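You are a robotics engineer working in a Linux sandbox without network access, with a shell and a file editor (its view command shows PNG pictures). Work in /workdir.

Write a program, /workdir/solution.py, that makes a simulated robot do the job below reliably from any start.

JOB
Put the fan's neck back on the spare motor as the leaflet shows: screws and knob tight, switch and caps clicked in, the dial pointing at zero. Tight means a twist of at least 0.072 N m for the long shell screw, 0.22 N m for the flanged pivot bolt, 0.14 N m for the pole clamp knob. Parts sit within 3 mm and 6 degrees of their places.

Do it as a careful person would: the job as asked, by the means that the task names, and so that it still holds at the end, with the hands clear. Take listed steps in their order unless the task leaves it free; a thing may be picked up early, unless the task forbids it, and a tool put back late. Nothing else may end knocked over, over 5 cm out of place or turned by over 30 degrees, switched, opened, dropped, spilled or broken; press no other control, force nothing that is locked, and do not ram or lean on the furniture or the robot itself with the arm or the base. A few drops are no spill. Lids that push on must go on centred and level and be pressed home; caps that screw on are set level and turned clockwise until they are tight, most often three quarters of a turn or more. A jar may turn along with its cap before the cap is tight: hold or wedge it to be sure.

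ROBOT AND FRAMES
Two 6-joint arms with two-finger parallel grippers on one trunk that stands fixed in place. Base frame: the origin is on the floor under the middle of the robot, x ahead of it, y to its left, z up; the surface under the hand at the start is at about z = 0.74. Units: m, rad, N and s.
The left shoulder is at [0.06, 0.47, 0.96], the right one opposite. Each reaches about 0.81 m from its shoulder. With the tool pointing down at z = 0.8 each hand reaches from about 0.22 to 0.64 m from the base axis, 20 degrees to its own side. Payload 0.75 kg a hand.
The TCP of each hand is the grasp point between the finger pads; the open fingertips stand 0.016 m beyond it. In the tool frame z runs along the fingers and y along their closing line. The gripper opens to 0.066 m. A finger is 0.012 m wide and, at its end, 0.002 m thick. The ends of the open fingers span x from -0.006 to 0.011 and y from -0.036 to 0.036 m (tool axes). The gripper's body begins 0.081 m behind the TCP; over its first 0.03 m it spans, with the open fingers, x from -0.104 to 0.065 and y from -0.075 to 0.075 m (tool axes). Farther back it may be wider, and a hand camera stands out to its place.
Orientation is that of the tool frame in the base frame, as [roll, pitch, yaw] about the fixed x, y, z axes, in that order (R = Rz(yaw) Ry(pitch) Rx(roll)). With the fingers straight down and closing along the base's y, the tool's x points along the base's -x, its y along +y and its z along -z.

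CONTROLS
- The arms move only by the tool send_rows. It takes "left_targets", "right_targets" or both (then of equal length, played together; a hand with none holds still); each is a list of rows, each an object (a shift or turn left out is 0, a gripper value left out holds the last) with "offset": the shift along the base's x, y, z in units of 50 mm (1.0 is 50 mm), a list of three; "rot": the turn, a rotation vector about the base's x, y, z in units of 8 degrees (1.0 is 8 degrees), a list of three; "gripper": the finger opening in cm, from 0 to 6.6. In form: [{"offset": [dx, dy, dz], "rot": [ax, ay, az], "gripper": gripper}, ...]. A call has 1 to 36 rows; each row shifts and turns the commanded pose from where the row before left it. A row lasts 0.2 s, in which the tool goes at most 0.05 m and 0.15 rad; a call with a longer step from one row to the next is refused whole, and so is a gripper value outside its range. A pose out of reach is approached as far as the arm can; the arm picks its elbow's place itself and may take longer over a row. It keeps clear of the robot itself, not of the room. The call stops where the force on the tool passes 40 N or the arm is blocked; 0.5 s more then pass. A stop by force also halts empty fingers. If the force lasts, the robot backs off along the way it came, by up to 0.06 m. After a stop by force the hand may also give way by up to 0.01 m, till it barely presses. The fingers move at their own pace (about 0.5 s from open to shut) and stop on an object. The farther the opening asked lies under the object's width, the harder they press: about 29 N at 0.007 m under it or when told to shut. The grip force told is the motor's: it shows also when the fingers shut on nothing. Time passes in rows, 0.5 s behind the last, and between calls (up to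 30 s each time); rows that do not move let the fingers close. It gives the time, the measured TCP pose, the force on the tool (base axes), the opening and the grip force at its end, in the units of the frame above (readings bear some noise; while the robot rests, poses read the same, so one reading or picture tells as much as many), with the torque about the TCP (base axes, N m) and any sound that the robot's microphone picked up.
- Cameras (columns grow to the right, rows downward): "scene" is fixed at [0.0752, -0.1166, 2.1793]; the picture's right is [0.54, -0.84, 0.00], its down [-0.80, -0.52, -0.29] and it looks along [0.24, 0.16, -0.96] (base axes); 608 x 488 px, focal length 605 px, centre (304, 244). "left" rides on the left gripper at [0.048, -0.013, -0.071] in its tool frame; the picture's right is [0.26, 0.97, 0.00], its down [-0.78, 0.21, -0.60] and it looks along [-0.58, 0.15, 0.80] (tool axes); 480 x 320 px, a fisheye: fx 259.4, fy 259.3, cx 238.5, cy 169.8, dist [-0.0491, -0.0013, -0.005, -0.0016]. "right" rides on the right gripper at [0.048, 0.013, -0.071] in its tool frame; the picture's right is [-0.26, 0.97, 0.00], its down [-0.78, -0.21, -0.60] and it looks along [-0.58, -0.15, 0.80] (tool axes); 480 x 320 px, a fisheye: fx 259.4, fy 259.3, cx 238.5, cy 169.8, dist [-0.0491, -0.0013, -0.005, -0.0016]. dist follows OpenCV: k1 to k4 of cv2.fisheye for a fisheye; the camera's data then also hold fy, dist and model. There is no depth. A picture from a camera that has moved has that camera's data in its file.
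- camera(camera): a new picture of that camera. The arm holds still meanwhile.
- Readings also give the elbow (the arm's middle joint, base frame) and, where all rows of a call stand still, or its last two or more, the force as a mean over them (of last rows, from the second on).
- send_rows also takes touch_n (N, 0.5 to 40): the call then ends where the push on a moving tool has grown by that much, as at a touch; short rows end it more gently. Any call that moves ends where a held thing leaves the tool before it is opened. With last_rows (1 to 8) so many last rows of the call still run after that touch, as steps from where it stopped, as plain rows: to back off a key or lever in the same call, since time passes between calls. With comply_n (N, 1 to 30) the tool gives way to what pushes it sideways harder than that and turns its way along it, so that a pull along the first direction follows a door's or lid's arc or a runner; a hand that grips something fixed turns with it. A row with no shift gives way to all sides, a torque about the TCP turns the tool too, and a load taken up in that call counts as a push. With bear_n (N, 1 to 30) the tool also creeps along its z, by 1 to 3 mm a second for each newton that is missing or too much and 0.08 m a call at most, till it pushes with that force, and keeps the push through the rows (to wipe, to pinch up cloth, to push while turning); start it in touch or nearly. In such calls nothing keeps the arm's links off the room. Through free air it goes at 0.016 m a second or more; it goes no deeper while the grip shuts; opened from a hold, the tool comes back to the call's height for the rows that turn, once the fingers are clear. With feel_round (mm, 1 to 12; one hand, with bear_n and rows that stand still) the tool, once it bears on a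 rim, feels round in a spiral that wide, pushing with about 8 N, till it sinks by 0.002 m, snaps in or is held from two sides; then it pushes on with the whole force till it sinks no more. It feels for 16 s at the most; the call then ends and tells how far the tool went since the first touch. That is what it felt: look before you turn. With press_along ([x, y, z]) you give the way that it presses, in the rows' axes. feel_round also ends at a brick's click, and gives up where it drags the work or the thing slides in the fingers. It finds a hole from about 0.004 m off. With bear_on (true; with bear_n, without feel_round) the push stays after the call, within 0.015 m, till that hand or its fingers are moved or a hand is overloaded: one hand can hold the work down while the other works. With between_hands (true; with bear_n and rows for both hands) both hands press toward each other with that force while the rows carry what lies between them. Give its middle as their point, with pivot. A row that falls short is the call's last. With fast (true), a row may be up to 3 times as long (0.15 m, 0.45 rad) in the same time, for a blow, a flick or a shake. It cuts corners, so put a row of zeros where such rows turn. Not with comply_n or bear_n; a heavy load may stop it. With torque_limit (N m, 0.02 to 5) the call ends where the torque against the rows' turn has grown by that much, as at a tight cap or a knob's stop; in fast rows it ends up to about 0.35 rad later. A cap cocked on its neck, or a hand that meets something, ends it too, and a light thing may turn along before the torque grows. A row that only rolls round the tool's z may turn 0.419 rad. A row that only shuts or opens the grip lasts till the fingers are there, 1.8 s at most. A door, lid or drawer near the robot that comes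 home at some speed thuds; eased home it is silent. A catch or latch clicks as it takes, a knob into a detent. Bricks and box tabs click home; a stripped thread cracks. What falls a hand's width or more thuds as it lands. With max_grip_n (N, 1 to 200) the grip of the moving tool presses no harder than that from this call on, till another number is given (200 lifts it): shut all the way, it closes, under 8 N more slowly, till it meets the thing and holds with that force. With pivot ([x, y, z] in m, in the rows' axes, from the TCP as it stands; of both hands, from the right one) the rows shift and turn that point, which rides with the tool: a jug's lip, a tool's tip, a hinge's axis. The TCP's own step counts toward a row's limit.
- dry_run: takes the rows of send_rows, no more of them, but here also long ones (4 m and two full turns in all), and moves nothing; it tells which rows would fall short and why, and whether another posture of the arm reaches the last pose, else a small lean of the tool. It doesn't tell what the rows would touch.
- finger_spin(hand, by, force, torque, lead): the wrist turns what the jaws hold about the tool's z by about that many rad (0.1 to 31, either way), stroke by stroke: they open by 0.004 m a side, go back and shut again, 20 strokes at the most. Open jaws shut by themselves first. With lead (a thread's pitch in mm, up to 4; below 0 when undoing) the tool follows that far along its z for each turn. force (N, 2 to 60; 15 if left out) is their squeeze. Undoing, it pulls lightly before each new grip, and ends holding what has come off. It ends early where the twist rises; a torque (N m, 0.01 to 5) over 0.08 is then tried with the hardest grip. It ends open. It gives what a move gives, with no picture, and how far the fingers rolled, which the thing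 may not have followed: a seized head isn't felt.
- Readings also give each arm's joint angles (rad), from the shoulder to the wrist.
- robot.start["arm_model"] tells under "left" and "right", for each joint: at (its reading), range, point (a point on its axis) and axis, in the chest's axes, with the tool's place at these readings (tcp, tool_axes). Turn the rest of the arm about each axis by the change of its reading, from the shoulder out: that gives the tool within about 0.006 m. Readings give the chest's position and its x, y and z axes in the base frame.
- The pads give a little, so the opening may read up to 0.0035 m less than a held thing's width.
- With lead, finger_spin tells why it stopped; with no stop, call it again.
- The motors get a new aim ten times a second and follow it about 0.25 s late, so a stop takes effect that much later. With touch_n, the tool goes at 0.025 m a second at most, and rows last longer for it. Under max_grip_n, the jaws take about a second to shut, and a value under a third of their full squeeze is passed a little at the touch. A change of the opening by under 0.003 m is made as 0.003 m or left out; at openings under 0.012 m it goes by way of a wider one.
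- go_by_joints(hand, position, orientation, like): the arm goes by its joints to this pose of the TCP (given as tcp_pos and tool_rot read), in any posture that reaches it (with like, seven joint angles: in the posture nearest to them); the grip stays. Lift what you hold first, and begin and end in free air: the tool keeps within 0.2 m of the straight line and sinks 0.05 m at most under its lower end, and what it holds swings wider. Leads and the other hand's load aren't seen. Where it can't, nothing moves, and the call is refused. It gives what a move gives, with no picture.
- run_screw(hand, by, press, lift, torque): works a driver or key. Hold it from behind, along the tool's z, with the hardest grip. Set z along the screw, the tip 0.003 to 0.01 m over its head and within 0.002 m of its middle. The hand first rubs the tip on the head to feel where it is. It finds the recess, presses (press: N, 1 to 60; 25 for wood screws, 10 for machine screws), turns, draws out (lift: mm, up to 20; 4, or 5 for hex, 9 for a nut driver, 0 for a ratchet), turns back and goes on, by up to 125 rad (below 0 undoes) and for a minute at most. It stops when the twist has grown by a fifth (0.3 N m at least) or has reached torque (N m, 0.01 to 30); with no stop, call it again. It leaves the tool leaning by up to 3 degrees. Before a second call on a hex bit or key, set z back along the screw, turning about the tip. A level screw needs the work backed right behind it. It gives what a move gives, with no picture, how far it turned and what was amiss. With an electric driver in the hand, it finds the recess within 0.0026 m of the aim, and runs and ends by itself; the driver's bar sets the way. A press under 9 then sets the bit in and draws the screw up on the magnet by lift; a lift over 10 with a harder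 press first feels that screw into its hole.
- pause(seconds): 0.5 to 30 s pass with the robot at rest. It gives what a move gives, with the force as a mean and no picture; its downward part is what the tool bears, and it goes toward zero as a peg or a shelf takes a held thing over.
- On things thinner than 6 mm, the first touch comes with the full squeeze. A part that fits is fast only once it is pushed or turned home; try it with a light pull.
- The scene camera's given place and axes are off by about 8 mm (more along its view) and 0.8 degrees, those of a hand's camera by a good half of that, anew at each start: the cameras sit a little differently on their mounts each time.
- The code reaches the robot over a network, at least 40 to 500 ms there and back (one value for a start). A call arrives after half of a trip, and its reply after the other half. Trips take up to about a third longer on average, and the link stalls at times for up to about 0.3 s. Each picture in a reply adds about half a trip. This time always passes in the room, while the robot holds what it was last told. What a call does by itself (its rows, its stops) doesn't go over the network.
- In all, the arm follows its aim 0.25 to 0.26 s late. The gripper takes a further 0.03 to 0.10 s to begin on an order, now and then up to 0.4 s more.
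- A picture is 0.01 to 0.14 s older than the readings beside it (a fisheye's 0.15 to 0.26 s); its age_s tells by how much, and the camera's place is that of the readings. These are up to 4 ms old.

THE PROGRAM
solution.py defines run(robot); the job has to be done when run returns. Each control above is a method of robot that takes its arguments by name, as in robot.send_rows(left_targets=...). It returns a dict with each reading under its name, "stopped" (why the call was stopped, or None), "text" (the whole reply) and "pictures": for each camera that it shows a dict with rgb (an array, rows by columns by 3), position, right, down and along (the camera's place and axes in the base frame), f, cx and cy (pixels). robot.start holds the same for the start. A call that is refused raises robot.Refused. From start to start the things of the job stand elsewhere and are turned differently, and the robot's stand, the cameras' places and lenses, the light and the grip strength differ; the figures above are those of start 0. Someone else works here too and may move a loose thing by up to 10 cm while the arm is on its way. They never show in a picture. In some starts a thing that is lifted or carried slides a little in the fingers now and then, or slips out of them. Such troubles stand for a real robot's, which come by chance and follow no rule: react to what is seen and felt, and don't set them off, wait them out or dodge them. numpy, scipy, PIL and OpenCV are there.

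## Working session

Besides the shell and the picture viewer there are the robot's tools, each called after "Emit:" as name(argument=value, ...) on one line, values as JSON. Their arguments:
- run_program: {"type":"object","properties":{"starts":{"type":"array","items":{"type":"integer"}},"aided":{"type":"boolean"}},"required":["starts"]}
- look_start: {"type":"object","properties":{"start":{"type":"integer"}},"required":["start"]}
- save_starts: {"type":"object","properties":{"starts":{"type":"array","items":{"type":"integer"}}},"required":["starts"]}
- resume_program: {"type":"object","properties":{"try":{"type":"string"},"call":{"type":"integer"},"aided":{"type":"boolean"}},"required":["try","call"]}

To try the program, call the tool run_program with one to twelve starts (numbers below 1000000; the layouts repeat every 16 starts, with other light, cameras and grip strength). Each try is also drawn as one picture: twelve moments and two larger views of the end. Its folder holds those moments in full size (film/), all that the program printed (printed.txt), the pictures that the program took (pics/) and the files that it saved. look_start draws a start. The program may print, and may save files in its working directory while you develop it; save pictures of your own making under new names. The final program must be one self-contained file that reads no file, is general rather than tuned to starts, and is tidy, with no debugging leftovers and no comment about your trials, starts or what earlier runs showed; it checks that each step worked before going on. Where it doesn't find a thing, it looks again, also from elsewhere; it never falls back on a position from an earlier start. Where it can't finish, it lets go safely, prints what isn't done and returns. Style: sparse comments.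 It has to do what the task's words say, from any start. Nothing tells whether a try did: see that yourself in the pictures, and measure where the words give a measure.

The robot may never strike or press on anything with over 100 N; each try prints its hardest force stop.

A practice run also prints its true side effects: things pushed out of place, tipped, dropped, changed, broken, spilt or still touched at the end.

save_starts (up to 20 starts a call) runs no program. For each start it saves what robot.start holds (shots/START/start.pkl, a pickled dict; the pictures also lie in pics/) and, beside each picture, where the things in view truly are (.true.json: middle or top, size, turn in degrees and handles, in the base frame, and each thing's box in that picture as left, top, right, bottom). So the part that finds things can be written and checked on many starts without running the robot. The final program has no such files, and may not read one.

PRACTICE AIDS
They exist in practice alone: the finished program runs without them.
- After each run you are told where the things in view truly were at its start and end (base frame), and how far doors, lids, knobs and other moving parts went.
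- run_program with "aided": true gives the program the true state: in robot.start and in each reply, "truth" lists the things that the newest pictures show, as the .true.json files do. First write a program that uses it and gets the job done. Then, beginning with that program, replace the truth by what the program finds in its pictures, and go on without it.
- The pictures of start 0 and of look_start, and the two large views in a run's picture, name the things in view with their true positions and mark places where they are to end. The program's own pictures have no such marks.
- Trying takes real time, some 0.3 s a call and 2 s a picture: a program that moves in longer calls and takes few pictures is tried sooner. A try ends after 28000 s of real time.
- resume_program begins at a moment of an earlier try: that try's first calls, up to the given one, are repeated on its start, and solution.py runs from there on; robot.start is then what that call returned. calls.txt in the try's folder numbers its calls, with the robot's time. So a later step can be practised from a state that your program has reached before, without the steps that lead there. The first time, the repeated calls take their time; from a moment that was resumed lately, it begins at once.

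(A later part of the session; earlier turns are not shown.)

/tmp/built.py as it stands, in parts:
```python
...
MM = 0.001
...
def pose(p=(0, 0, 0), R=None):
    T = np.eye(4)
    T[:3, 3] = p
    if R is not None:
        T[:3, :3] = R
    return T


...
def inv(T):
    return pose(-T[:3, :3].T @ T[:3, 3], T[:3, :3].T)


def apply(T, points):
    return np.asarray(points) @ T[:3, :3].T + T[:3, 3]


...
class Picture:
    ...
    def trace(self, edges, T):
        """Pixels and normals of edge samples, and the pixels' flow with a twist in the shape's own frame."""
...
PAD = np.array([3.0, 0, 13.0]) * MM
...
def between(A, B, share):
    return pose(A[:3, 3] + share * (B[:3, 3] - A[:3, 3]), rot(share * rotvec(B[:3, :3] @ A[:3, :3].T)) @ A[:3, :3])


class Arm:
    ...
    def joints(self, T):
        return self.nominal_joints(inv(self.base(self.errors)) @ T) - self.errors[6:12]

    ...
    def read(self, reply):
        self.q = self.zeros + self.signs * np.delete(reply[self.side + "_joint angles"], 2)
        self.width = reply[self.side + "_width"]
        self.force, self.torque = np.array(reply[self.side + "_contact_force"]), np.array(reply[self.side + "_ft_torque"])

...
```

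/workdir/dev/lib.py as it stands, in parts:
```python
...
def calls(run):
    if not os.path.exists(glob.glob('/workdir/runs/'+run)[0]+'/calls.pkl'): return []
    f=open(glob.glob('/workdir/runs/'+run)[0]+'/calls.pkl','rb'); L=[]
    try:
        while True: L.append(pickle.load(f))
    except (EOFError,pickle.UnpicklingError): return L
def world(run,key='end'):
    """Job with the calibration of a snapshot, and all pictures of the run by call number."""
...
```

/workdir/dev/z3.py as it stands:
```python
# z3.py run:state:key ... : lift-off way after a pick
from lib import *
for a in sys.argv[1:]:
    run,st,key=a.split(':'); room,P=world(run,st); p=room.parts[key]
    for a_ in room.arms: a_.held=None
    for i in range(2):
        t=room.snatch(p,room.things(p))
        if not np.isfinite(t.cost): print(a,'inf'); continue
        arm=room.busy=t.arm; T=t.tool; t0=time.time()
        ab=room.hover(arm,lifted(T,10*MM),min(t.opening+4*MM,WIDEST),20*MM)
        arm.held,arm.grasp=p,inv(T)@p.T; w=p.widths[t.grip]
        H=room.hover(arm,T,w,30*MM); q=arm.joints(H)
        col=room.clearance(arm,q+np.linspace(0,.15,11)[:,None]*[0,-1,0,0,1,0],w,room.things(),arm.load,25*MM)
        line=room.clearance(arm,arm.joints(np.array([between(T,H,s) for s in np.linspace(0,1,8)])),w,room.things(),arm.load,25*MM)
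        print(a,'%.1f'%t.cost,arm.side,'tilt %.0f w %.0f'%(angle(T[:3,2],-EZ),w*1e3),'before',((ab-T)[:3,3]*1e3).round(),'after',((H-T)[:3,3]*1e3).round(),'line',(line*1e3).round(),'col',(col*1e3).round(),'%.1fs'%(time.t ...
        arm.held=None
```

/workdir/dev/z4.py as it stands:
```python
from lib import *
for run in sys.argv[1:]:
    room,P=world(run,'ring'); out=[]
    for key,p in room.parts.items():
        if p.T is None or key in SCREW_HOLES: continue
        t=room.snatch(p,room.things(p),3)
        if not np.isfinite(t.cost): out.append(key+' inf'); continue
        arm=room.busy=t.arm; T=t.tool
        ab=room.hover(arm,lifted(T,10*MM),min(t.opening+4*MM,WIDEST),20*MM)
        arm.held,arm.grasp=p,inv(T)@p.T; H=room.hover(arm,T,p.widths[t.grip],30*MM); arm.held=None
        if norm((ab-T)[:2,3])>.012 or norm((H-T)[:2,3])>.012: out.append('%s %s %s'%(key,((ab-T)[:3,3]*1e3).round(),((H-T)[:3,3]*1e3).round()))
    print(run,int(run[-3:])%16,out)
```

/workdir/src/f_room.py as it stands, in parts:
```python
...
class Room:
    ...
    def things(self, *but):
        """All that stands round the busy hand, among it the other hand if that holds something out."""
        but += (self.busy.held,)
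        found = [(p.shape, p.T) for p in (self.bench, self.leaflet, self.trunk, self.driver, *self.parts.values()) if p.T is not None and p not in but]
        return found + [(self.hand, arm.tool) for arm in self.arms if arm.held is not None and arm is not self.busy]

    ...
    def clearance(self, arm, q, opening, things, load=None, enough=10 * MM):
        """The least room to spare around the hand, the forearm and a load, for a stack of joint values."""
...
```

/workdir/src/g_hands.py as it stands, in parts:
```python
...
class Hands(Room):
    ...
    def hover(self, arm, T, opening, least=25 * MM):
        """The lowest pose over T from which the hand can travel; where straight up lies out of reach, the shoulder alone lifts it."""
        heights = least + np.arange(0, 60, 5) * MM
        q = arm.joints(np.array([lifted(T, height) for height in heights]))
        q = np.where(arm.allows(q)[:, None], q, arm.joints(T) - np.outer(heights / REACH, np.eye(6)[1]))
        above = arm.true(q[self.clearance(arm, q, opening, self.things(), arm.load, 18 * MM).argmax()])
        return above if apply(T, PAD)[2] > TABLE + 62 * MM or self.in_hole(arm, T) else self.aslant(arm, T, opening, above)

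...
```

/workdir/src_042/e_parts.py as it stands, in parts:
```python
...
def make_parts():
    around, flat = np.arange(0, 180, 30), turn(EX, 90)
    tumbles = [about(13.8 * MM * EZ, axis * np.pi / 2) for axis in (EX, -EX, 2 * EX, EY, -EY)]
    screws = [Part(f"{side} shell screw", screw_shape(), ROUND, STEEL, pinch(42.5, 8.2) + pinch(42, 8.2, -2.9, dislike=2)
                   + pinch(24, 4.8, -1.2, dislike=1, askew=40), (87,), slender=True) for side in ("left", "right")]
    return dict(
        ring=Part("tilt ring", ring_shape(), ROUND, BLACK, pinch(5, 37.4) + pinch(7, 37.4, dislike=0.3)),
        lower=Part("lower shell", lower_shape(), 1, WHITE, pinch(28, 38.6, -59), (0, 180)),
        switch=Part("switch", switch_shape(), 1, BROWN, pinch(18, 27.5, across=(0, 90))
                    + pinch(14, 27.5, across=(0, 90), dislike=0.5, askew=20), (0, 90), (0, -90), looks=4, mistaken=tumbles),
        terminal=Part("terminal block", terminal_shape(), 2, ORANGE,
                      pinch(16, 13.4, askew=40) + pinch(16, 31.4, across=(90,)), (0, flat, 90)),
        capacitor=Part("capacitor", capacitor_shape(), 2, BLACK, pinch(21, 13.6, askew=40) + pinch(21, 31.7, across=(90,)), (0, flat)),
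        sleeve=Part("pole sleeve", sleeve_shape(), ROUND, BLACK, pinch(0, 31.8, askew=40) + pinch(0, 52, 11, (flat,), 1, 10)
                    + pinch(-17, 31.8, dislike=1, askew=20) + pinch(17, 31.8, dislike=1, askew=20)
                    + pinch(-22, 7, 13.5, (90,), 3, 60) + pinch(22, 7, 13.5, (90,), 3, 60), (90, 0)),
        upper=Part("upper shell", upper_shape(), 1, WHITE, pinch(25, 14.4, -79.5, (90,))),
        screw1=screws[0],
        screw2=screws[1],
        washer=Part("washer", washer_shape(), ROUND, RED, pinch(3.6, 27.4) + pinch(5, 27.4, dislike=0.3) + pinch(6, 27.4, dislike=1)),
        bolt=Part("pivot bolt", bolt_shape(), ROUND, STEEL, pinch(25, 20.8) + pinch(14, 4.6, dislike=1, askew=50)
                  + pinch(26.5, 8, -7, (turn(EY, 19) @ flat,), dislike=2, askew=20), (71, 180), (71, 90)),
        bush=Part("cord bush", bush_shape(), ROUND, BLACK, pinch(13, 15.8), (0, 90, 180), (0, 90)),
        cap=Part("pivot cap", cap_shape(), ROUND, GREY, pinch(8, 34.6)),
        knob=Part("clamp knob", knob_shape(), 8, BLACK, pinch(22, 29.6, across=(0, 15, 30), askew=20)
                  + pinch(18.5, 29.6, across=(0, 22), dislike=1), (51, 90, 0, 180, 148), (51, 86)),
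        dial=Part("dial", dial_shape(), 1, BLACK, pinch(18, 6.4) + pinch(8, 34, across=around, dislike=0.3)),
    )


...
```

```bash
cd /workdir/dev; export OMP_NUM_THREADS=1 OPENBLAS_NUM_THREADS=1; sed -i 's|arm.held,arm.grasp=p,inv(T)@p.T; w=|ly=inv(T)@p.T; g=max(p.turns@p.grips[t.grip],key=lambda g:np.trace(ly@g)); arm.held,arm.grasp=p,pose((apply(ly@g,PAD)-PAD)*[1,0,1])@inv(g); w=|' z3.py; python z3.py 042_start220:lower:sleeve 042_start220:lower:sleeve 042_start204:lower:sleeve 040_start172:lower:sleeve & python z4.py 040_start16[0-4] 040_start160 040_start161 040_start162 040_start163 040_start164 2>&1 | tail -12; wait
```

```text
Traceback (most recent call last):
  File "/workdir/dev/z4.py", line 12, in <module>
    print(run,int(run[-3:])%16,out)
              ~~~^^^^^^^^^^
ValueError: invalid literal for int() with base 10: '-4]'
042_start220:lower:sleeve 7.5 left tilt 52 w 52 before [-70.   0.  55.] after [-39. -23.  65.] line [-7.  8. 14. 17. 13. 13. 14. 19.] col [19. 18. 21. 25. 25. 25. 25. 25. 25. 25. 25.] 2.4s
042_start220:lower:sleeve 7.8 left tilt 51 w 52 before [-70.   0.  40.] after [-45.   0.  65.] line [-7.  8. 13. 14. 11. 13. 15. 22.] col [22. 22. 24. 25. 24. 25. 25. 25. 25. 25. 25.] 2.4s
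042_start220:lower:sleeve 7.5 left tilt 52 w 52 before [-70.   0.  55.] after [-39. -23.  65.] line [-7.  8. 14. 17. 13. 13. 14. 19.] col [19. 18. 21. 25. 25. 25. 25. 25. 25. 25. 25.] 2.4s
042_start220:lower:sleeve 7.8 left tilt 51 w 52 before [-70.   0.  40.] after [-45.   0.  65.] line [-7.  8. 13. 14. 11. 13. 15. 22.] col [22. 22. 24. 25. 24. 25. 25. 25. 25. 25. 25.] 2.6s
042_start204:lower:sleeve 8.0 left tilt 53 w 52 before [-70.   0.  55.] after [-45.   0.  65.] line [-7.  6. 12. 14. 10. 11. 14. 22.] col [22. 21. 24. 25. 23. 25. 25. 25. 25. 25. 25.] 2.7s
042_start204:lower:sleeve 8.1 left tilt 54 w 52 before [-70.   0.  40.] after [-45.   0.  65.] line [-8.  6. 14. 16. 11. 13. 15. 21.] col [21. 21. 24. 24. 22. 25. 25. 25. 25. 25. 25.] 2.7s
040_start172:lower:sleeve 9.1 left tilt 49 w 52 before [-70.   0.  55.] after [-70.   0.  65.] line [-9.  3. 13. 14. 13. 15. 18. 23.] col [23. 25. 25. 25. 25. 25. 25. 25. 25. 25. 25.] 2.8s
040_start172:lower:sleeve 8.2 left tilt 53 w 52 before [-70.   0.  55.] after [-45.   0.  65.] line [-9.  1. 12. 17. 11. 12. 15. 20.] col [20. 20. 23. 24. 22. 25. 25. 25. 25. 25. 25.] 2.8s
```

```bash
cd /workdir/dev; export OMP_NUM_THREADS=1 OPENBLAS_NUM_THREADS=1; cat > z5.py <<'E'
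from lib import *
for run,n0 in (('042_start220',116),('042_start204',133)):
    room,P=world(run,'lower'); p=room.parts['sleeve']; arm=room.busy=room.arms[0]; L={n:r for n,name,k,r in calls(run)}
    for n in range(n0-2,n0+4):
        if 'clock' in L[n]: arm.read(L[n]); print(n,apply(arm.tool,PAD)*1e3,arm.width)
    arm.read(L[n0]); T=arm.tool; ly=inv(T)@p.T
    g=max(np.concatenate(p.turns[:,None]@p.grips[np.abs(p.widths-.052)<1e-4]),key=lambda g:np.trace(ly@g)); arm.held,arm.grasp=p,pose((apply(ly@g,PAD)-PAD)*[1,0,1])@inv(g)
    H=room.hover(arm,T,.052,30*MM); q=arm.joints(H); w=.052
    col=room.clearance(arm,q+np.linspace(0,.15,11)[:,None]*[0,-1,0,0,1,0],w,room.things(),arm.load,25*MM)
    line=room.clearance(arm,arm.joints(np.array([between(T,H,s) for s in np.linspace(0,1,8)])),w,room.things(),arm.load,25*MM)
    print('after',((H-T)[:3,3]*1e3).round(),'line',(line*1e3).round(),'col',(col*1e3).round())
E
python z5.py & python z4.py 040_start160 040_start161 040_start162 040_start163 040_start164 040_start166 040_start167 040_start168 040_start169 2>&1 | tail -12; wait
```

```text
114 [634.77  38.41 761.4 ] 0.0658
115 [634.11  38.88 758.81] 0.0658
116 [633.83  36.58 760.97] 0.0533
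117 [632.59  40.05 792.63] 0.0532
119 [622.62  33.08 857.48] 0.0
after [-39. -23.  65.] line [-8.  5. 12. 18. 14. 14. 16. 19.] col [19. 19. 21. 24. 25. 25. 25. 25. 25. 25. 25.]
131 [633.36  37.07 758.92] 0.0658
132 [633.09  37.15 757.55] 0.0658
133 [633.43  37.02 758.31] 0.0563
134 [633.74  37.29 792.05] 0.0563
136 [621.06  36.78 807.25] 0.0524
after [-45.   0.  65.] line [-9.  3. 11. 15. 10. 12. 14. 21.] col [21. 20. 23. 24. 22. 25. 25. 25. 25. 25. 25.]
040_start160 0 []
040_start161 1 ['knob [ 12. -22.  40.] [ 12. -22.  30.]']
040_start162 2 ['knob [ 12. -22.  40.] [ 12. -22.  30.]']
040_start163 3 ['bolt [14. 10. 92.] [16. 12. 93.]']
040_start164 4 ['terminal [-22. -12.  55.] [-22. -12.  30.]']
040_start166 6 ['dial [ 0.  0. 40.] [-70.   0.  30.]']
040_start167 7 ['knob [ 39. -23.  75.] [ 39. -23.  65.]']
040_start168 8 ['sleeve [-70.   0.  75.] [-23. -39.  65.]']
040_start169 9 ['knob [22. 12. 55.] [ 39. -23.  30.]']
```

```bash
cd /workdir; for r in runs/04[012]_start*; do sed -n '/STEP bolt/,/STEP turn_bolt/p' $r/log.txt | sed 's/.*Fz-\?[0-9]*;//' > /tmp/x.txt; [ -s /tmp/x.txt ] || continue; echo "== ${r#runs/} L$(( 10#${r##*start} % 16 )) tries $(grep -c inserted /tmp/x.txt)"; grep -E "route|refine pivot|gripped|grasp pivot" /tmp/x.txt | awk '/route/{n=0} {n++; if(n<=5) print}' | head -10 | sed -E 's/^[0-9]+ [0-9]+s //; s/pivot bolt //; s/ F [-0-9.,]+//' | cut -c1-125 | head -5; done 2>/dev/null | head -190
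```

```text
== 040_start160 L0 tries 1
route 1.89 left direct tilt 41 slope 1 w 21 open 28
refine n 161 score 0.43 moved -0.4,0.0,-0.5 0.4,0.6,1.7 est-true -0.1,0.1,-0.6 tilt 71/71 yaw 51/124.0
gripped -0.6,0.7,-0.3 rot -0.2,0.4,0.9 w 19.2 z 21.2
grasp n 131 score 0.55 moved -0.2,0.2,0.1 -2.0,-0.0,0.1 est-true -1.0,-0.0,-1.4 tilt 68/71 yaw 56/123.0
grasp n 121 score 0.60 moved -0.1,-0.4,-0.5 -1.4,-0.5,-0.0 est-true 0.4,-0.4,-0.9 tilt 1/3 yaw 75/102.0
== 040_start161 L1 tries 3
route 2.02 left direct tilt 41 slope -0 w 21 open 28
refine n 156 score 0.51 moved 1.1,0.8,-0.7 -0.9,0.2,-1.8 est-true 1.2,0.8,-0.6 tilt 72/71 yaw -102/-29.0
gripped -0.9,0.1,-1.5 rot 0.4,0.6,0.0 w 19.5 z 20.0
grasp n 132 score 0.62 moved 0.1,0.4,0.5 -2.5,-1.4,0.1 est-true 0.1,1.2,-0.6 tilt 73/72 yaw -104/-33.0
grasp n 121 score 0.60 moved 0.1,-0.9,-0.6 0.0,-0.5,0.0 est-true -1.2,-0.0,0.0 tilt 1/5 yaw 89/116.0
== 040_start162 L2 tries 1
route 2.74 left via tilt 33 slope 2 w 8 open 15
refine n 136 score 0.42 moved -0.3,0.5,-0.1 -0.0,0.0,-0.1 est-true 0.3,0.1,0.4 tilt 73/71 yaw -99/95.0
gripped 0.2,-0.3,0.7 rot -0.1,-0.1,0.1 w 4.0 z 27.5
grasp n 24 score 0.04 moved -0.0,-0.1,0.0 -0.1,-0.0,-0.1 est-true -1.5,2.6,-2.7 tilt 73/93 yaw -99/22.0
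refine n 140 score 0.27 moved 4.1,1.8,0.1 2.9,0.0,8.4 est-true -0.4,0.5,0.0 tilt 71/71 yaw 43/-135.0
== 040_start163 L3 tries 1
route 10.67 right via tilt 34 slope -25 w 8 open 25
refine n 126 score 0.34 moved 0.1,0.6,-0.0 0.6,-0.1,-1.8 est-true -0.1,0.9,0.0 tilt 71/72 yaw -158/-140.0
gripped 0.3,0.8,-0.1 rot 0.1,-0.3,0.3 w 0.3 z 25.9
grasp n 46 score 0.05 moved 0.1,0.2,-0.0 -0.1,0.0,-0.5 est-true 5.1,5.3,-2.0 tilt 97/117 yaw -103/-29.0
route 2.15 right via tilt 41 slope -2 w 21 open 28
== 040_start164 L4 tries 1
route 1.81 left direct tilt 41 slope -2 w 21 open 28
refine n 152 score 0.50 moved -1.1,-0.0,-0.0 0.3,1.1,-3.4 est-true -0.4,0.1,-0.4 tilt 71/71 yaw -79/-145.0
gripped 1.6,-0.9,0.2 rot -0.1,-0.4,0.0 w 19.5 z 17.8
grasp n 148 score 0.37 moved -1.3,-0.1,0.6 0.0,1.1,-3.0 est-true 0.3,-0.0,0.7 tilt 72/72 yaw -79/-145.0
grasp n 148 score 0.30 moved 1.1,0.6,-0.2 -0.4,-1.7,0.0 est-true 0.7,0.1,-0.0 tilt 2/0 yaw -92/-114.0
== 040_start166 L6 tries 14
route 4.96 left via tilt 43 slope -5 w 8 open 15
refine n 87 score 0.39 moved -0.2,0.3,-0.0 0.0,0.3,-0.8 est-true 0.6,0.3,-0.2 tilt 71/71 yaw -95/-165.0
gripped 2.8,1.2,0.6 rot -0.4,-0.1,0.5 w 0.4 z 23.3
grasp n 65 score 0.17 moved 0.0,-0.2,0.2 -0.7,0.4,0.4 est-true 2.0,2.1,-1.2 tilt 72/87 yaw -93/133.0
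route 9.31 right via tilt 42 slope -13 w 8 open 19
== 040_start167 L7 tries 1
route 2.56 right via tilt 45 slope -0 w 5 open 12
refine n 157 score 0.38 moved 0.2,-0.2,-0.0 0.1,0.7,-0.0 est-true 0.1,0.4,-0.4 tilt 179/180 yaw -90/-7.0
gripped 0.6,1.1,0.0 rot 0.1,-0.2,-0.0 w 3.2 z 26.6
grasp n 113 score 0.30 moved -0.1,0.1,0.3 -1.7,0.1,-0.0 est-true -0.1,0.3,0.7 tilt 178/180 yaw -90/-8.0
refine n 109 score 0.27 moved 0.1,0.2,0.0 1.2,-1.2,-5.0 est-true 0.2,0.8,-0.1 tilt 71/72 yaw 135/44.0
== 040_start168 L8 tries 4
route 0.51 right via tilt 4 slope -1 w 21 open 28
refine n 169 score 0.39 moved 0.3,-0.2,-0.2 0.7,-0.3,-1.8 est-true 0.5,-0.6,-0.4 tilt 72/71 yaw 158/148.0
gripped 1.0,0.2,0.0 rot 0.2,-0.3,-0.4 w 19.5 z 22.7
grasp n 157 score 0.30 moved -0.6,0.8,-1.0 0.6,0.6,0.9 est-true -0.2,1.0,-0.5 tilt 72/72 yaw 160/150.0
refine n 172 score 0.26 moved 1.0,0.7,0.0 0.3,0.0,0.9 est-true 0.8,0.4,-0.1 tilt 71/71 yaw 40/31.0
== 040_start169 L9 tries 5
route 0.22 right via tilt 4 slope 2 w 21 open 28
refine n 168 score 0.25 moved 1.3,0.5,-0.1 -0.7,1.2,4.1 est-true -0.1,-0.1,-0.3 tilt 72/71 yaw 164/158.0
gripped 0.4,-0.6,-0.4 rot -0.4,0.0,-0.4 w 19.5 z 22.5
grasp n 157 score 0.39 moved 1.3,-0.3,0.2 2.9,0.7,-3.7 est-true 1.0,0.6,0.9 tilt 74/72 yaw 165/157.0
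refine n 168 score 0.26 moved 0.1,0.8,0.0 0.7,0.0,2.1 est-true 0.0,1.2,-0.1 tilt 71/71 yaw 40/33.0
== 040_start172 L12 tries 1
route 2.15 left direct tilt 40 slope -1 w 21 open 28
refine n 157 score 0.34 moved 0.3,-0.0,0.1 -0.2,0.1,-0.9 est-true 0.6,-0.3,-1.7 tilt 78/85 yaw -84/-100.0
gripped -0.9,-0.2,-0.5 rot 0.0,-0.1,-0.1 w 19.5 z 20.8
grasp n 143 score 0.58 moved 2.9,-0.8,-2.0 3.8,4.9,2.1 est-true 3.3,-2.0,-4.5 tilt 72/85 yaw -70/-99.0
grasp n 140 score 0.70 moved 0.1,0.4,4.4 8.1,0.6,0.0 est-true -0.2,-0.6,0.1 tilt 8/10 yaw 91/94.0
== 040_start173 L13 tries 0
route 1.25 right direct tilt 34 slope 0 w 21 open 28
refine n 151 score 0.38 moved -0.2,0.1,-0.1 0.2,-0.1,0.7 est-true -0.2,0.8,0.2 tilt 71/72 yaw -55/-81.0
gripped -1.5,-2.0,-1.0 rot -0.1,0.4,-0.8 w 19.5 z 18.8
grasp n 148 score 0.33 moved 0.7,0.9,0.8 0.2,-2.5,2.8 est-true 0.9,0.2,1.2 tilt 73/72 yaw -58/-80.0
grasp n 149 score 0.32 moved -0.1,0.4,-0.1 2.1,0.4,-0.0 est-true 0.4,-1.0,0.3 tilt 2/2 yaw -121/-140.0
== 041_start170 L10 tries 2
route 1.46 left direct tilt 33 slope 0 w 21 open 28
refine n 162 score 0.53 moved 0.1,-0.2,-0.1 -0.4,0.0,-1.0 est-true 0.2,0.5,-0.7 tilt 71/71 yaw -70/3.0
gripped -0.4,-1.3,-2.2 rot -0.2,0.2,-0.1 w 19.5 z 19.9
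grasp n 124 score 0.60 moved 0.4,-0.0,0.2 -1.2,-2.2,-0.0 est-true 0.7,-1.0,-0.2 tilt 73/72 yaw -72/5.0
grasp n 121 score 0.69 moved -0.2,0.1,-0.3 0.8,0.1,-0.0 est-true 0.2,0.3,-1.4 tilt 1/1 yaw 90/117.0
== 041_start171 L11 tries 1
route 1.06 left via tilt 3 slope 0 w 8 open 15
refine n 152 score 0.33 moved -0.9,-1.0,-0.1 -0.1,0.5,1.5 est-true -0.5,-0.8,0.4 tilt 71/71 yaw 105/63.0
gripped -1.5,0.2,-1.9 rot 0.0,0.1,-0.2 w 4.4 z 29.1
grasp n 50 score 0.17 moved 1.5,0.2,0.4 0.4,-1.3,-4.0 est-true 2.0,-3.1,-2.6 tilt 72/93 yaw 105/-5.0
refine n 158 score 0.28 moved -1.3,5.9,-0.0 0.0,-0.5,-1.3 est-true 1.0,-0.2,-0.1 tilt 71/71 yaw 90/59.0
== 041_start174 L14 tries 2
route 0.87 right via tilt 4 slope -0 w 5 open 12
refine n 107 score 0.46 moved -0.5,-0.3,-0.0 0.1,-0.2,0.2 est-true -0.1,0.5,-0.3 tilt 71/71 yaw -95/-166.0
gripped 8.3,6.7,16.1 rot -0.3,-2.5,0.6 w 0.0 z 35.8
grasp n 126 score 0.10 moved -4.1,-3.9,6.6 -19.3,19.2,-0.7 est-true -10.8,-6.5,73.9 tilt 99/71 yaw -16/-163.0
route 1.10 right via tilt 11 slope 1 w 5 open 12
== 041_start175 L15 tries 1
route 1.33 right via tilt 17 slope -0 w 8 open 15
refine n 147 score 0.42 moved -0.5,-0.4,-0.0 0.4,1.0,2.6 est-true 0.7,0.1,-0.7 tilt 72/72 yaw 105/16.0
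gripped -0.4,0.5,-0.9 rot 0.1,-0.0,0.0 w 4.5 z 28.9
grasp n 82 score 0.16 moved 1.7,0.4,-0.1 0.6,-1.5,-4.8 est-true 0.4,-2.0,-4.0 tilt 72/94 yaw 105/7.0
refine n 153 score 0.40 moved -7.9,-1.6,0.3 2.0,2.0,-8.4 est-true 0.8,0.4,0.2 tilt 71/72 yaw -178/123.0
== 041_start176 L0 tries 1
route 1.33 left direct tilt 33 slope -0 w 21 open 28
refine n 160 score 0.48 moved 0.6,-0.0,-0.6 0.4,-0.9,-2.5 est-true 0.6,-0.4,-0.7 tilt 71/71 yaw 49/122.0
gripped -0.5,1.8,-0.5 rot 0.4,0.4,0.3 w 19.4 z 21.6
grasp n 122 score 0.58 moved -0.1,0.6,0.0 3.1,-0.1,-0.3 est-true 1.0,0.2,-0.9 tilt 74/71 yaw 46/120.0
grasp n 122 score 0.70 moved -0.1,-0.0,-0.3 0.2,-0.0,-0.0 est-true 0.4,0.4,-0.6 tilt 0/3 yaw 90/116.0
== 041_start188 L12 tries 1
route 0.43 left via tilt 10 slope -1 w 21 open 28
refine n 173 score 0.12 moved -3.7,3.7,-0.3 -0.4,0.0,-4.4 est-true -15.4,40.5,1.3 tilt 85/71 yaw -109/155.0
route 0.09 right via tilt 4 slope 2 w 21 open 28
refine n 180 score 0.27 moved 0.3,-0.2,-0.1 -0.3,-1.5,-4.5 est-true 0.5,-0.4,-0.5 tilt 71/71 yaw 35/155.0
gripped 0.9,0.7,-0.1 rot 0.4,-0.3,-0.2 w 19.4 z 23.0
== 041_start189 L13 tries 1
route 1.24 right direct tilt 34 slope 0 w 21 open 28
refine n 159 score 0.43 moved -0.4,1.1,-0.1 -0.1,0.1,-0.2 est-true -0.5,0.5,0.1 tilt 71/72 yaw -55/-81.0
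gripped 1.3,0.4,-0.7 rot 0.3,-0.2,-0.1 w 19.5 z 19.0
grasp n 150 score 0.31 moved 0.7,-0.2,0.0 -0.0,0.6,-0.5 est-true -0.2,0.7,0.1 tilt 70/68 yaw -54/-79.0
grasp n 150 score 0.26 moved -0.1,0.5,-0.4 2.0,-0.2,-0.0 est-true 0.5,-2.4,-0.2 tilt 2/5 yaw -120/-139.0
== 041_start229 L5 tries 1
route 1.67 left direct tilt 41 slope 0 w 21 open 28
refine n 141 score 0.39 moved -0.9,0.4,-0.0 -0.2,0.9,-2.6 est-true -0.5,1.2,-0.1 tilt 71/71 yaw -132/-125.0
gripped -0.1,0.3,0.2 rot -0.1,-0.3,-0.8 w 19.3 z 18.2
grasp n 151 score 0.41 moved 0.4,-0.9,0.1 -0.6,-0.3,1.0 est-true 1.5,0.2,0.6 tilt 72/71 yaw -130/-123.0
grasp n 150 score 0.29 moved -0.3,0.3,-0.0 2.0,1.0,-0.0 est-true -0.1,-0.1,0.4 tilt 2/1 yaw 166/169.0
== 042_start183 L7 tries 5
route 2.56 right via tilt 45 slope -0 w 5 open 12
refine n 152 score 0.36 moved 0.5,0.0,-0.2 0.1,0.5,-0.0 est-true 0.1,0.7,0.1 tilt 180/180 yaw -90/-7.0
gripped 1.5,0.7,-1.0 rot 0.2,-0.5,0.1 w 3.2 z 26.1
grasp n 97 score 0.35 moved 0.0,0.2,0.3 -2.9,0.7,-0.0 est-true -0.4,-0.2,-0.4 tilt 177/180 yaw -90/-10.0
refine n 146 score 0.25 moved 3.5,-0.6,0.2 -0.0,-2.2,6.3 est-true 0.4,-0.4,0.1 tilt 71/72 yaw -90/-167.0
== 042_start184 L8 tries 1
route 0.44 right via tilt 4 slope -0 w 21 open 28
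refine n 178 score 0.35 moved 0.8,-0.3,-0.2 0.2,0.3,0.5 est-true -0.5,-0.2,-0.4 tilt 71/71 yaw 160/148.0
gripped -0.8,0.2,-0.2 rot 0.1,0.2,-0.3 w 19.3 z 22.9
grasp n 152 score 0.39 moved -0.3,0.7,0.2 2.1,0.7,-1.1 est-true -0.7,0.6,-1.0 tilt 73/72 yaw 162/146.0
refine n 180 score 0.33 moved 0.2,0.0,0.0 -0.7,0.0,-1.9 est-true 0.4,0.5,-0.1 tilt 71/71 yaw 39/29.0
== 042_start185 L9 tries 3
route 0.14 right via tilt 4 slope 2 w 21 open 28
refine n 171 score 0.26 moved -0.7,-0.6,-0.2 -0.6,1.4,4.5 est-true -0.2,-0.4,-0.1 tilt 72/71 yaw 164/158.0
gripped 0.0,-0.6,-0.5 rot 0.1,0.0,-0.1 w 19.5 z 22.4
grasp n 159 score 0.37 moved 0.5,-0.1,-0.2 1.2,0.4,-1.2 est-true 1.1,0.7,0.5 tilt 72/71 yaw 163/159.0
refine n 173 score 0.34 moved -0.1,0.3,0.0 0.8,-0.0,2.3 est-true -0.1,0.4,-0.1 tilt 71/71 yaw 41/34.0
== 042_start186 L10 tries 1
route 1.59 left direct tilt 34 slope -0 w 21 open 28
refine n 161 score 0.46 moved 0.1,1.2,-0.3 0.1,-0.3,0.6 est-true 0.0,1.1,-1.3 tilt 71/71 yaw -70/3.0
gripped 0.5,-0.0,-0.3 rot -0.0,-0.2,0.1 w 19.5 z 21.1
grasp n 125 score 0.54 moved 0.9,-0.3,1.2 -1.3,-2.1,-0.1 est-true 0.8,-0.7,-0.3 tilt 74/71 yaw -74/2.0
grasp n 121 score 0.71 moved -0.2,-0.0,-0.4 0.2,0.2,-0.0 est-true 0.1,0.1,-1.8 tilt 1/2 yaw 90/116.0
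== 042_start187 L11 tries 1
route 1.05 left via tilt 2 slope 0 w 8 open 15
refine n 145 score 0.39 moved -1.3,-0.2,-0.1 -0.3,0.4,1.4 est-true -1.1,-0.3,-0.2 tilt 71/71 yaw 90/63.0
gripped -0.7,-0.1,0.5 rot -0.1,-0.1,0.1 w 4.1 z 30.6
grasp n 31 score 0.07 moved 0.1,-0.0,-0.0 -0.1,-0.0,-0.1 est-true 0.6,-3.1,-4.3 tilt 71/95 yaw 90/-19.0
refine n 150 score 0.35 moved -0.1,6.9,0.0 -0.0,0.4,1.1 est-true -0.6,-0.9,-0.1 tilt 71/71 yaw 90/57.0
== 042_start190 L14 tries 1
route 1.00 right via tilt 4 slope -0 w 5 open 12
refine n 104 score 0.45 moved 1.0,0.2,0.0 0.1,-0.1,-0.1 est-true 1.0,0.5,0.3 tilt 71/71 yaw -95/-166.0
gripped 8.9,3.1,15.8 rot -1.4,-2.8,-0.3 w 0.0 z 36.1
grasp n 81 score 0.04 moved -0.5,0.4,0.0 0.3,0.5,-1.7 est-true -6.5,-6.1,69.2 tilt 71/71 yaw -96/-165.0
route 1.18 right via tilt 12 slope 1 w 5 open 12
== 042_start191 L15 tries 1
route 1.32 right via tilt 16 slope -1 w 8 open 15
refine n 151 score 0.39 moved 1.5,-0.2,0.1 0.6,-0.3,-1.3 est-true 1.4,0.0,-0.0 tilt 72/72 yaw 105/16.0
gripped -1.8,-0.8,-0.4 rot 0.2,0.8,-0.7 w 4.6 z 30.1
grasp n 111 score 0.11 moved 0.3,0.3,0.1 0.6,-0.3,-1.3 est-true 1.5,-3.4,-3.9 tilt 72/94 yaw 104/8.0
refine n 154 score 0.45 moved -6.6,-1.9,0.1 1.5,1.5,-6.1 est-true 0.9,0.9,0.0 tilt 71/72 yaw -177/124.0
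== 042_start192 L0 tries 1
route 1.33 left direct tilt 33 slope 0 w 21 open 28
refine n 162 score 0.45 moved -0.3,-0.1,0.0 -0.1,-0.7,-2.1 est-true -0.1,0.0,-0.1 tilt 71/71 yaw 50/123.0
gripped -0.6,0.1,-0.4 rot -0.1,0.0,0.2 w 19.4 z 22.4
grasp n 124 score 0.35 moved -0.0,0.1,-0.4 0.7,0.2,0.6 est-true -0.1,-0.5,-0.5 tilt 71/71 yaw 51/121.0
grasp n 118 score 0.64 moved -0.1,-0.1,-0.4 2.7,0.1,0.0 est-true -0.4,0.9,-0.1 tilt 3/2 yaw 90/115.0
== 042_start194 L2 tries 1
route 1.79 left direct tilt 41 slope -2 w 21 open 28
refine n 159 score 0.45 moved 0.4,-0.4,-0.0 -0.3,0.1,-0.6 est-true 1.3,-0.3,-0.1 tilt 71/71 yaw -128/62.0
gripped 0.6,-0.4,0.6 rot 0.3,0.6,0.2 w 19.4 z 18.7
grasp n 149 score 0.34 moved -0.3,-0.4,0.0 -0.6,0.3,-1.2 est-true 1.2,0.2,0.0 tilt 72/72 yaw -129/60.0
grasp n 149 score 0.36 moved 1.1,0.5,-0.8 2.3,2.1,0.0 est-true 1.5,0.6,-1.0 tilt 3/2 yaw 166/-10.0
== 042_start195 L3 tries 5
route 9.59 right via tilt 24 slope -15 w 8 open 20
refine n 121 score 0.44 moved 0.0,1.4,0.0 0.6,-0.2,-1.9 est-true -0.2,1.5,0.4 tilt 71/72 yaw -168/-140.0
gripped 2.4,-3.0,-0.4 rot -0.4,-0.5,0.4 w 4.2 z 27.7
grasp n 36 score 0.06 moved -0.0,-0.0,-0.0 0.0,0.0,0.1 est-true 5.4,4.0,-6.0 tilt 86/108 yaw -135/-68.0
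refine n 155 score 0.12 moved -2.1,-4.1,0.1 -1.4,-1.4,5.7 est-true 2.1,3.7,-0.0 tilt 71/71 yaw -135/179.0
== 042_start204 L12 tries 1
route 2.18 left direct tilt 43 slope 0 w 21 open 28
refine n 162 score 0.29 moved -1.0,-0.0,-0.2 -0.3,-0.0,-1.7 est-true -0.0,0.5,-0.2 tilt 81/85 yaw -91/-100.0
gripped -0.2,0.0,-0.4 rot 0.3,0.2,0.1 w 19.4 z 21.6
grasp n 127 score 0.51 moved 0.1,-0.1,-0.5 0.5,0.9,-0.3 est-true -0.6,0.2,-0.9 tilt 79/86 yaw -87/-101.0
grasp n 127 score 0.56 moved -0.2,0.1,0.1 3.9,0.7,0.0 est-true -0.1,-1.3,0.5 tilt 4/7 yaw 91/94.0
```

```bash
cd /workdir; for r in 042_start190 041_start174; do sed -n '/STEP bolt/,/STEP turn_bolt/p' runs/$r/log.txt | cut -c1-420 | head -16; done; sed -n '/STEP switch/,/STEP terminal/p' runs/042_start190/log.txt | cut -c1-300 | head -9; cat dev/y7.py
```

```text
1263 1616s STEP bolt real 1879 cpu 101
1263 1616s route pivot bolt 1.00 right via tilt 4 slope -0 w 5 open 12
1268 1630s refine pivot bolt n 104 score 0.45 moved 1.0,0.2,0.0 0.1,-0.1,-0.1 est-true 1.0,0.5,0.3 tilt 71/71 yaw -95/-166.0
1279 1641s settled 0.6,-0.5,15.2 rot -1.8,-2.8,0.3 F 4.0,1.8,-1.4 w 11.8 z 35.5
   s 6.4,4.6,15.2 Fz6;   s 4.9,5.9,14.0 Fz8;   s 4.9,5.9,14.0 Fz7;   s 4.9,5.9,14.0 Fz7;   s 5.3,5.2,14.0 Fz9;1285 1646s gripped 8.9,3.1,15.8 rot -1.4,-2.8,-0.3 F -3.1,-3.0,12.0 w 0.0 z 36.1
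1287 1648s grasp pivot bolt n 81 score 0.04 moved -0.5,0.4,0.0 0.3,0.5,-1.7 est-true -6.5,-6.1,69.2 tilt 71/71 yaw -96/-165.0
1287 1648s TROUBLE the pivot bolt isn't in the fingers
1306 1679s route pivot bolt 1.18 right via tilt 12 slope 1 w 5 open 12
1309 1689s refine pivot bolt n 151 score 0.35 moved 0.0,-0.3,-0.1 -0.5,-0.1,1.1 est-true 0.8,-0.6,0.2 tilt 71/71 yaw -94/-165.0
1316 1697s settled 0.1,0.7,11.1 rot -0.1,-1.2,0.4 F 0.0,1.2,2.5 w 15.9 z 30.2
   s 5.7,4.0,11.3 Fz10;1318 1699s TEXT stopped in row 1 (right hand): the held thing left the tool; the commanded pose is now the measured one
1319 1700s TROUBLE the right arm was stopped
1338 1737s route pivot bolt 1.06 right via tilt 0 slope -0 w 8 open 15
1341 1748s refine pivot bolt n 149 score 0.38 moved -0.5,0.4,0.0 0.7,0.8,-3.3 est-true -0.3,-0.2,-0.3 tilt 71/71 yaw -97/-170.0
1345 1752s settled 0.9,-0.2,4.0 rot 0.9,-0.5,-0.4 F 6.0,5.1,-1.3 w 24.1 z 34.1
   s 1.0,-0.2,1.1 Fz2;   s 1.3,0.0,1.1 Fz4;   s 0.8,-0.3,-0.2 Fz4;1349 1756s gripped 1.4,0.0,0.4 rot 0.6,-0.1,-0.6 F -5.2,-3.6,5.6 w 4.4 z 30.5
1002 1431s STEP bolt real 1524 cpu 90
1002 1431s route pivot bolt 0.87 right via tilt 4 slope -0 w 5 open 12
1007 1445s refine pivot bolt n 107 score 0.46 moved -0.5,-0.3,-0.0 0.1,-0.2,0.2 est-true -0.1,0.5,-0.3 tilt 71/71 yaw -95/-166.0
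1014 1453s settled 0.1,0.6,15.6 rot -0.3,-2.0,0.3 F 2.2,2.2,-0.4 w 10.3 z 35.3
   s 6.4,4.6,15.6 Fz8;   s 6.7,5.7,15.7 Fz8;1017 1456s gripped 8.3,6.7,16.1 rot -0.3,-2.5,0.6 F -4.4,-2.3,8.8 w 0.0 z 35.8
1019 1458s grasp pivot bolt n 126 score 0.10 moved -4.1,-3.9,6.6 -19.3,19.2,-0.7 est-true -10.8,-6.5,73.9 tilt 99/71 yaw -16/-163.0
1019 1458s TROUBLE the pivot bolt isn't in the fingers
1039 1499s route pivot bolt 1.10 right via tilt 11 slope 1 w 5 open 12
1043 1516s refine pivot bolt n 153 score 0.42 moved -0.1,-0.4,-0.1 0.0,0.3,-0.8 est-true 0.5,0.4,-0.3 tilt 71/71 yaw -94/-163.0
1045 1519s settled -0.2,0.5,6.6 rot 0.6,-0.6,-0.3 F -6.7,-3.4,5.1 w 20.5 z 25.2
   s 3.5,2.5,5.7 Fz5;   s 3.0,2.1,3.8 Fz4;   s 2.7,1.8,1.8 Fz5;   s 2.6,1.7,0.7 Fz5;   s 2.7,1.4,0.6 Fz3;   s 2.3,1.2,-0.2 Fz3;1052 1525s gripped 2.6,1.2,-0.4 rot 0.2,-0.4,-0.2 F -6.0,-3.8,3.6 w 3.5 z 18.3
1054 1527s grasp pivot bolt n 123 score 0.19 moved -0.4,1.2,0.4 -9.6,9.3,-1.2 est-true -3.2,-1.7,-0.8 tilt 85/72 yaw -62/-147.0
1058 1536s settled -0.0,0.0,4.3 rot 0.4,-0.4,0.1 F -3.9,-4.5,4.7 w 3.5 z 22.7
   s 1.1,1.3,2.8 Fz4;   s 1.2,1.4,1.8 Fz4;   s 0.5,0.4,0.0 Fz5;1065 1544s refine pivot bolt n 165 score 0.39 moved -4.3,-0.5,-0.0 1.0,-0.0,2.8 est-true -0.3,-0.1,-0.1 tilt 71/71 yaw 41/-30.0
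1065 1544s route pivot bolt 1.39 left direct tilt 34 slope 1 w 21 open 28
1070 1560s refine pivot bolt n 161 score 0.41 moved -0.5,0.0,-0.4 -0.3,-0.2,-1.0 est-true -0.8,-0.1,-0.5 tilt 71/71 yaw 41/-30.0
185 286s STEP switch real 382 cpu 36
185 286s route switch 1.81 left via tilt 25 slope -8 w 28 open 37
189 298s refine switch n 224 score 0.33 moved 0.1,0.4,-0.2 0.3,0.0,-1.9 est-true 0.3,0.4,0.2 tilt 90/90 yaw -102/-173.0
190 300s gripped -0.5,-0.1,0.1 rot -0.0,0.1,0.0 F -0.3,0.5,3.5 w 35.2 z 49.6
197 305s gripped -0.0,-0.9,1.1 rot -0.2,-0.1,-0.0 F 4.1,-4.5,-1.9 w 35.2 z 45.7
201 309s gripped 0.7,0.6,0.2 rot 0.1,0.0,0.1 F 13.6,-19.0,-6.8 w 35.2 z 40.0
208 314s gripped 0.6,1.3,0.1 rot 0.3,0.1,0.1 F 1.5,-1.7,-5.7 w 35.2 z 34.9
209 315s settled -0.1,-0.9,5.8 rot -0.5,-0.3,0.2 F 1.6,-1.9,2.9 w 35.2 z 30.9
   s 1.0,-2.3,3.9 Fz4;   s 0.6,-1.4,2.0 Fz3;   s 0.6,-1.4,2.0 Fz4;   s 0.6,-0.5,1.1 Fz7;   s 0.6,-0.5,1.1 Fz6;   s 0.8,-0.3,0.8 Fz7;   s 0.9,-0.5,0.8 Fz6;   s 0.9,-0.5,0.8 Fz7;   s 1.1,-0.9,0.8 Fz7;   s 2.1,-0.4,0.8 Fz6;   s 2.6,-0.7,0.4 Fz7;221 325s gripped -0.7,3.0,-7.7 rot 0.8,0.4,0.0 F -7.5,10.2
import sys
from lib import *
run=sys.argv[1]; want=[int(a) for a in sys.argv[2:]]
ims=[]
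for n,name,k,r in calls(run):
    if name=='camera' and n in want:
        im=r['pictures'][k['camera']]['rgb'][::-1,::-1,::-1].copy(); cv2.putText(im,str(n),(5,20),0,.7,(0,255,255),2); ims.append(im)
while len(ims)%3: ims.append(ims[0]*0)
cv2.imwrite('/workdir/v/y1.png',np.vstack([np.hstack(ims[i:i+3]) for i in range(0,len(ims),3)]))
```

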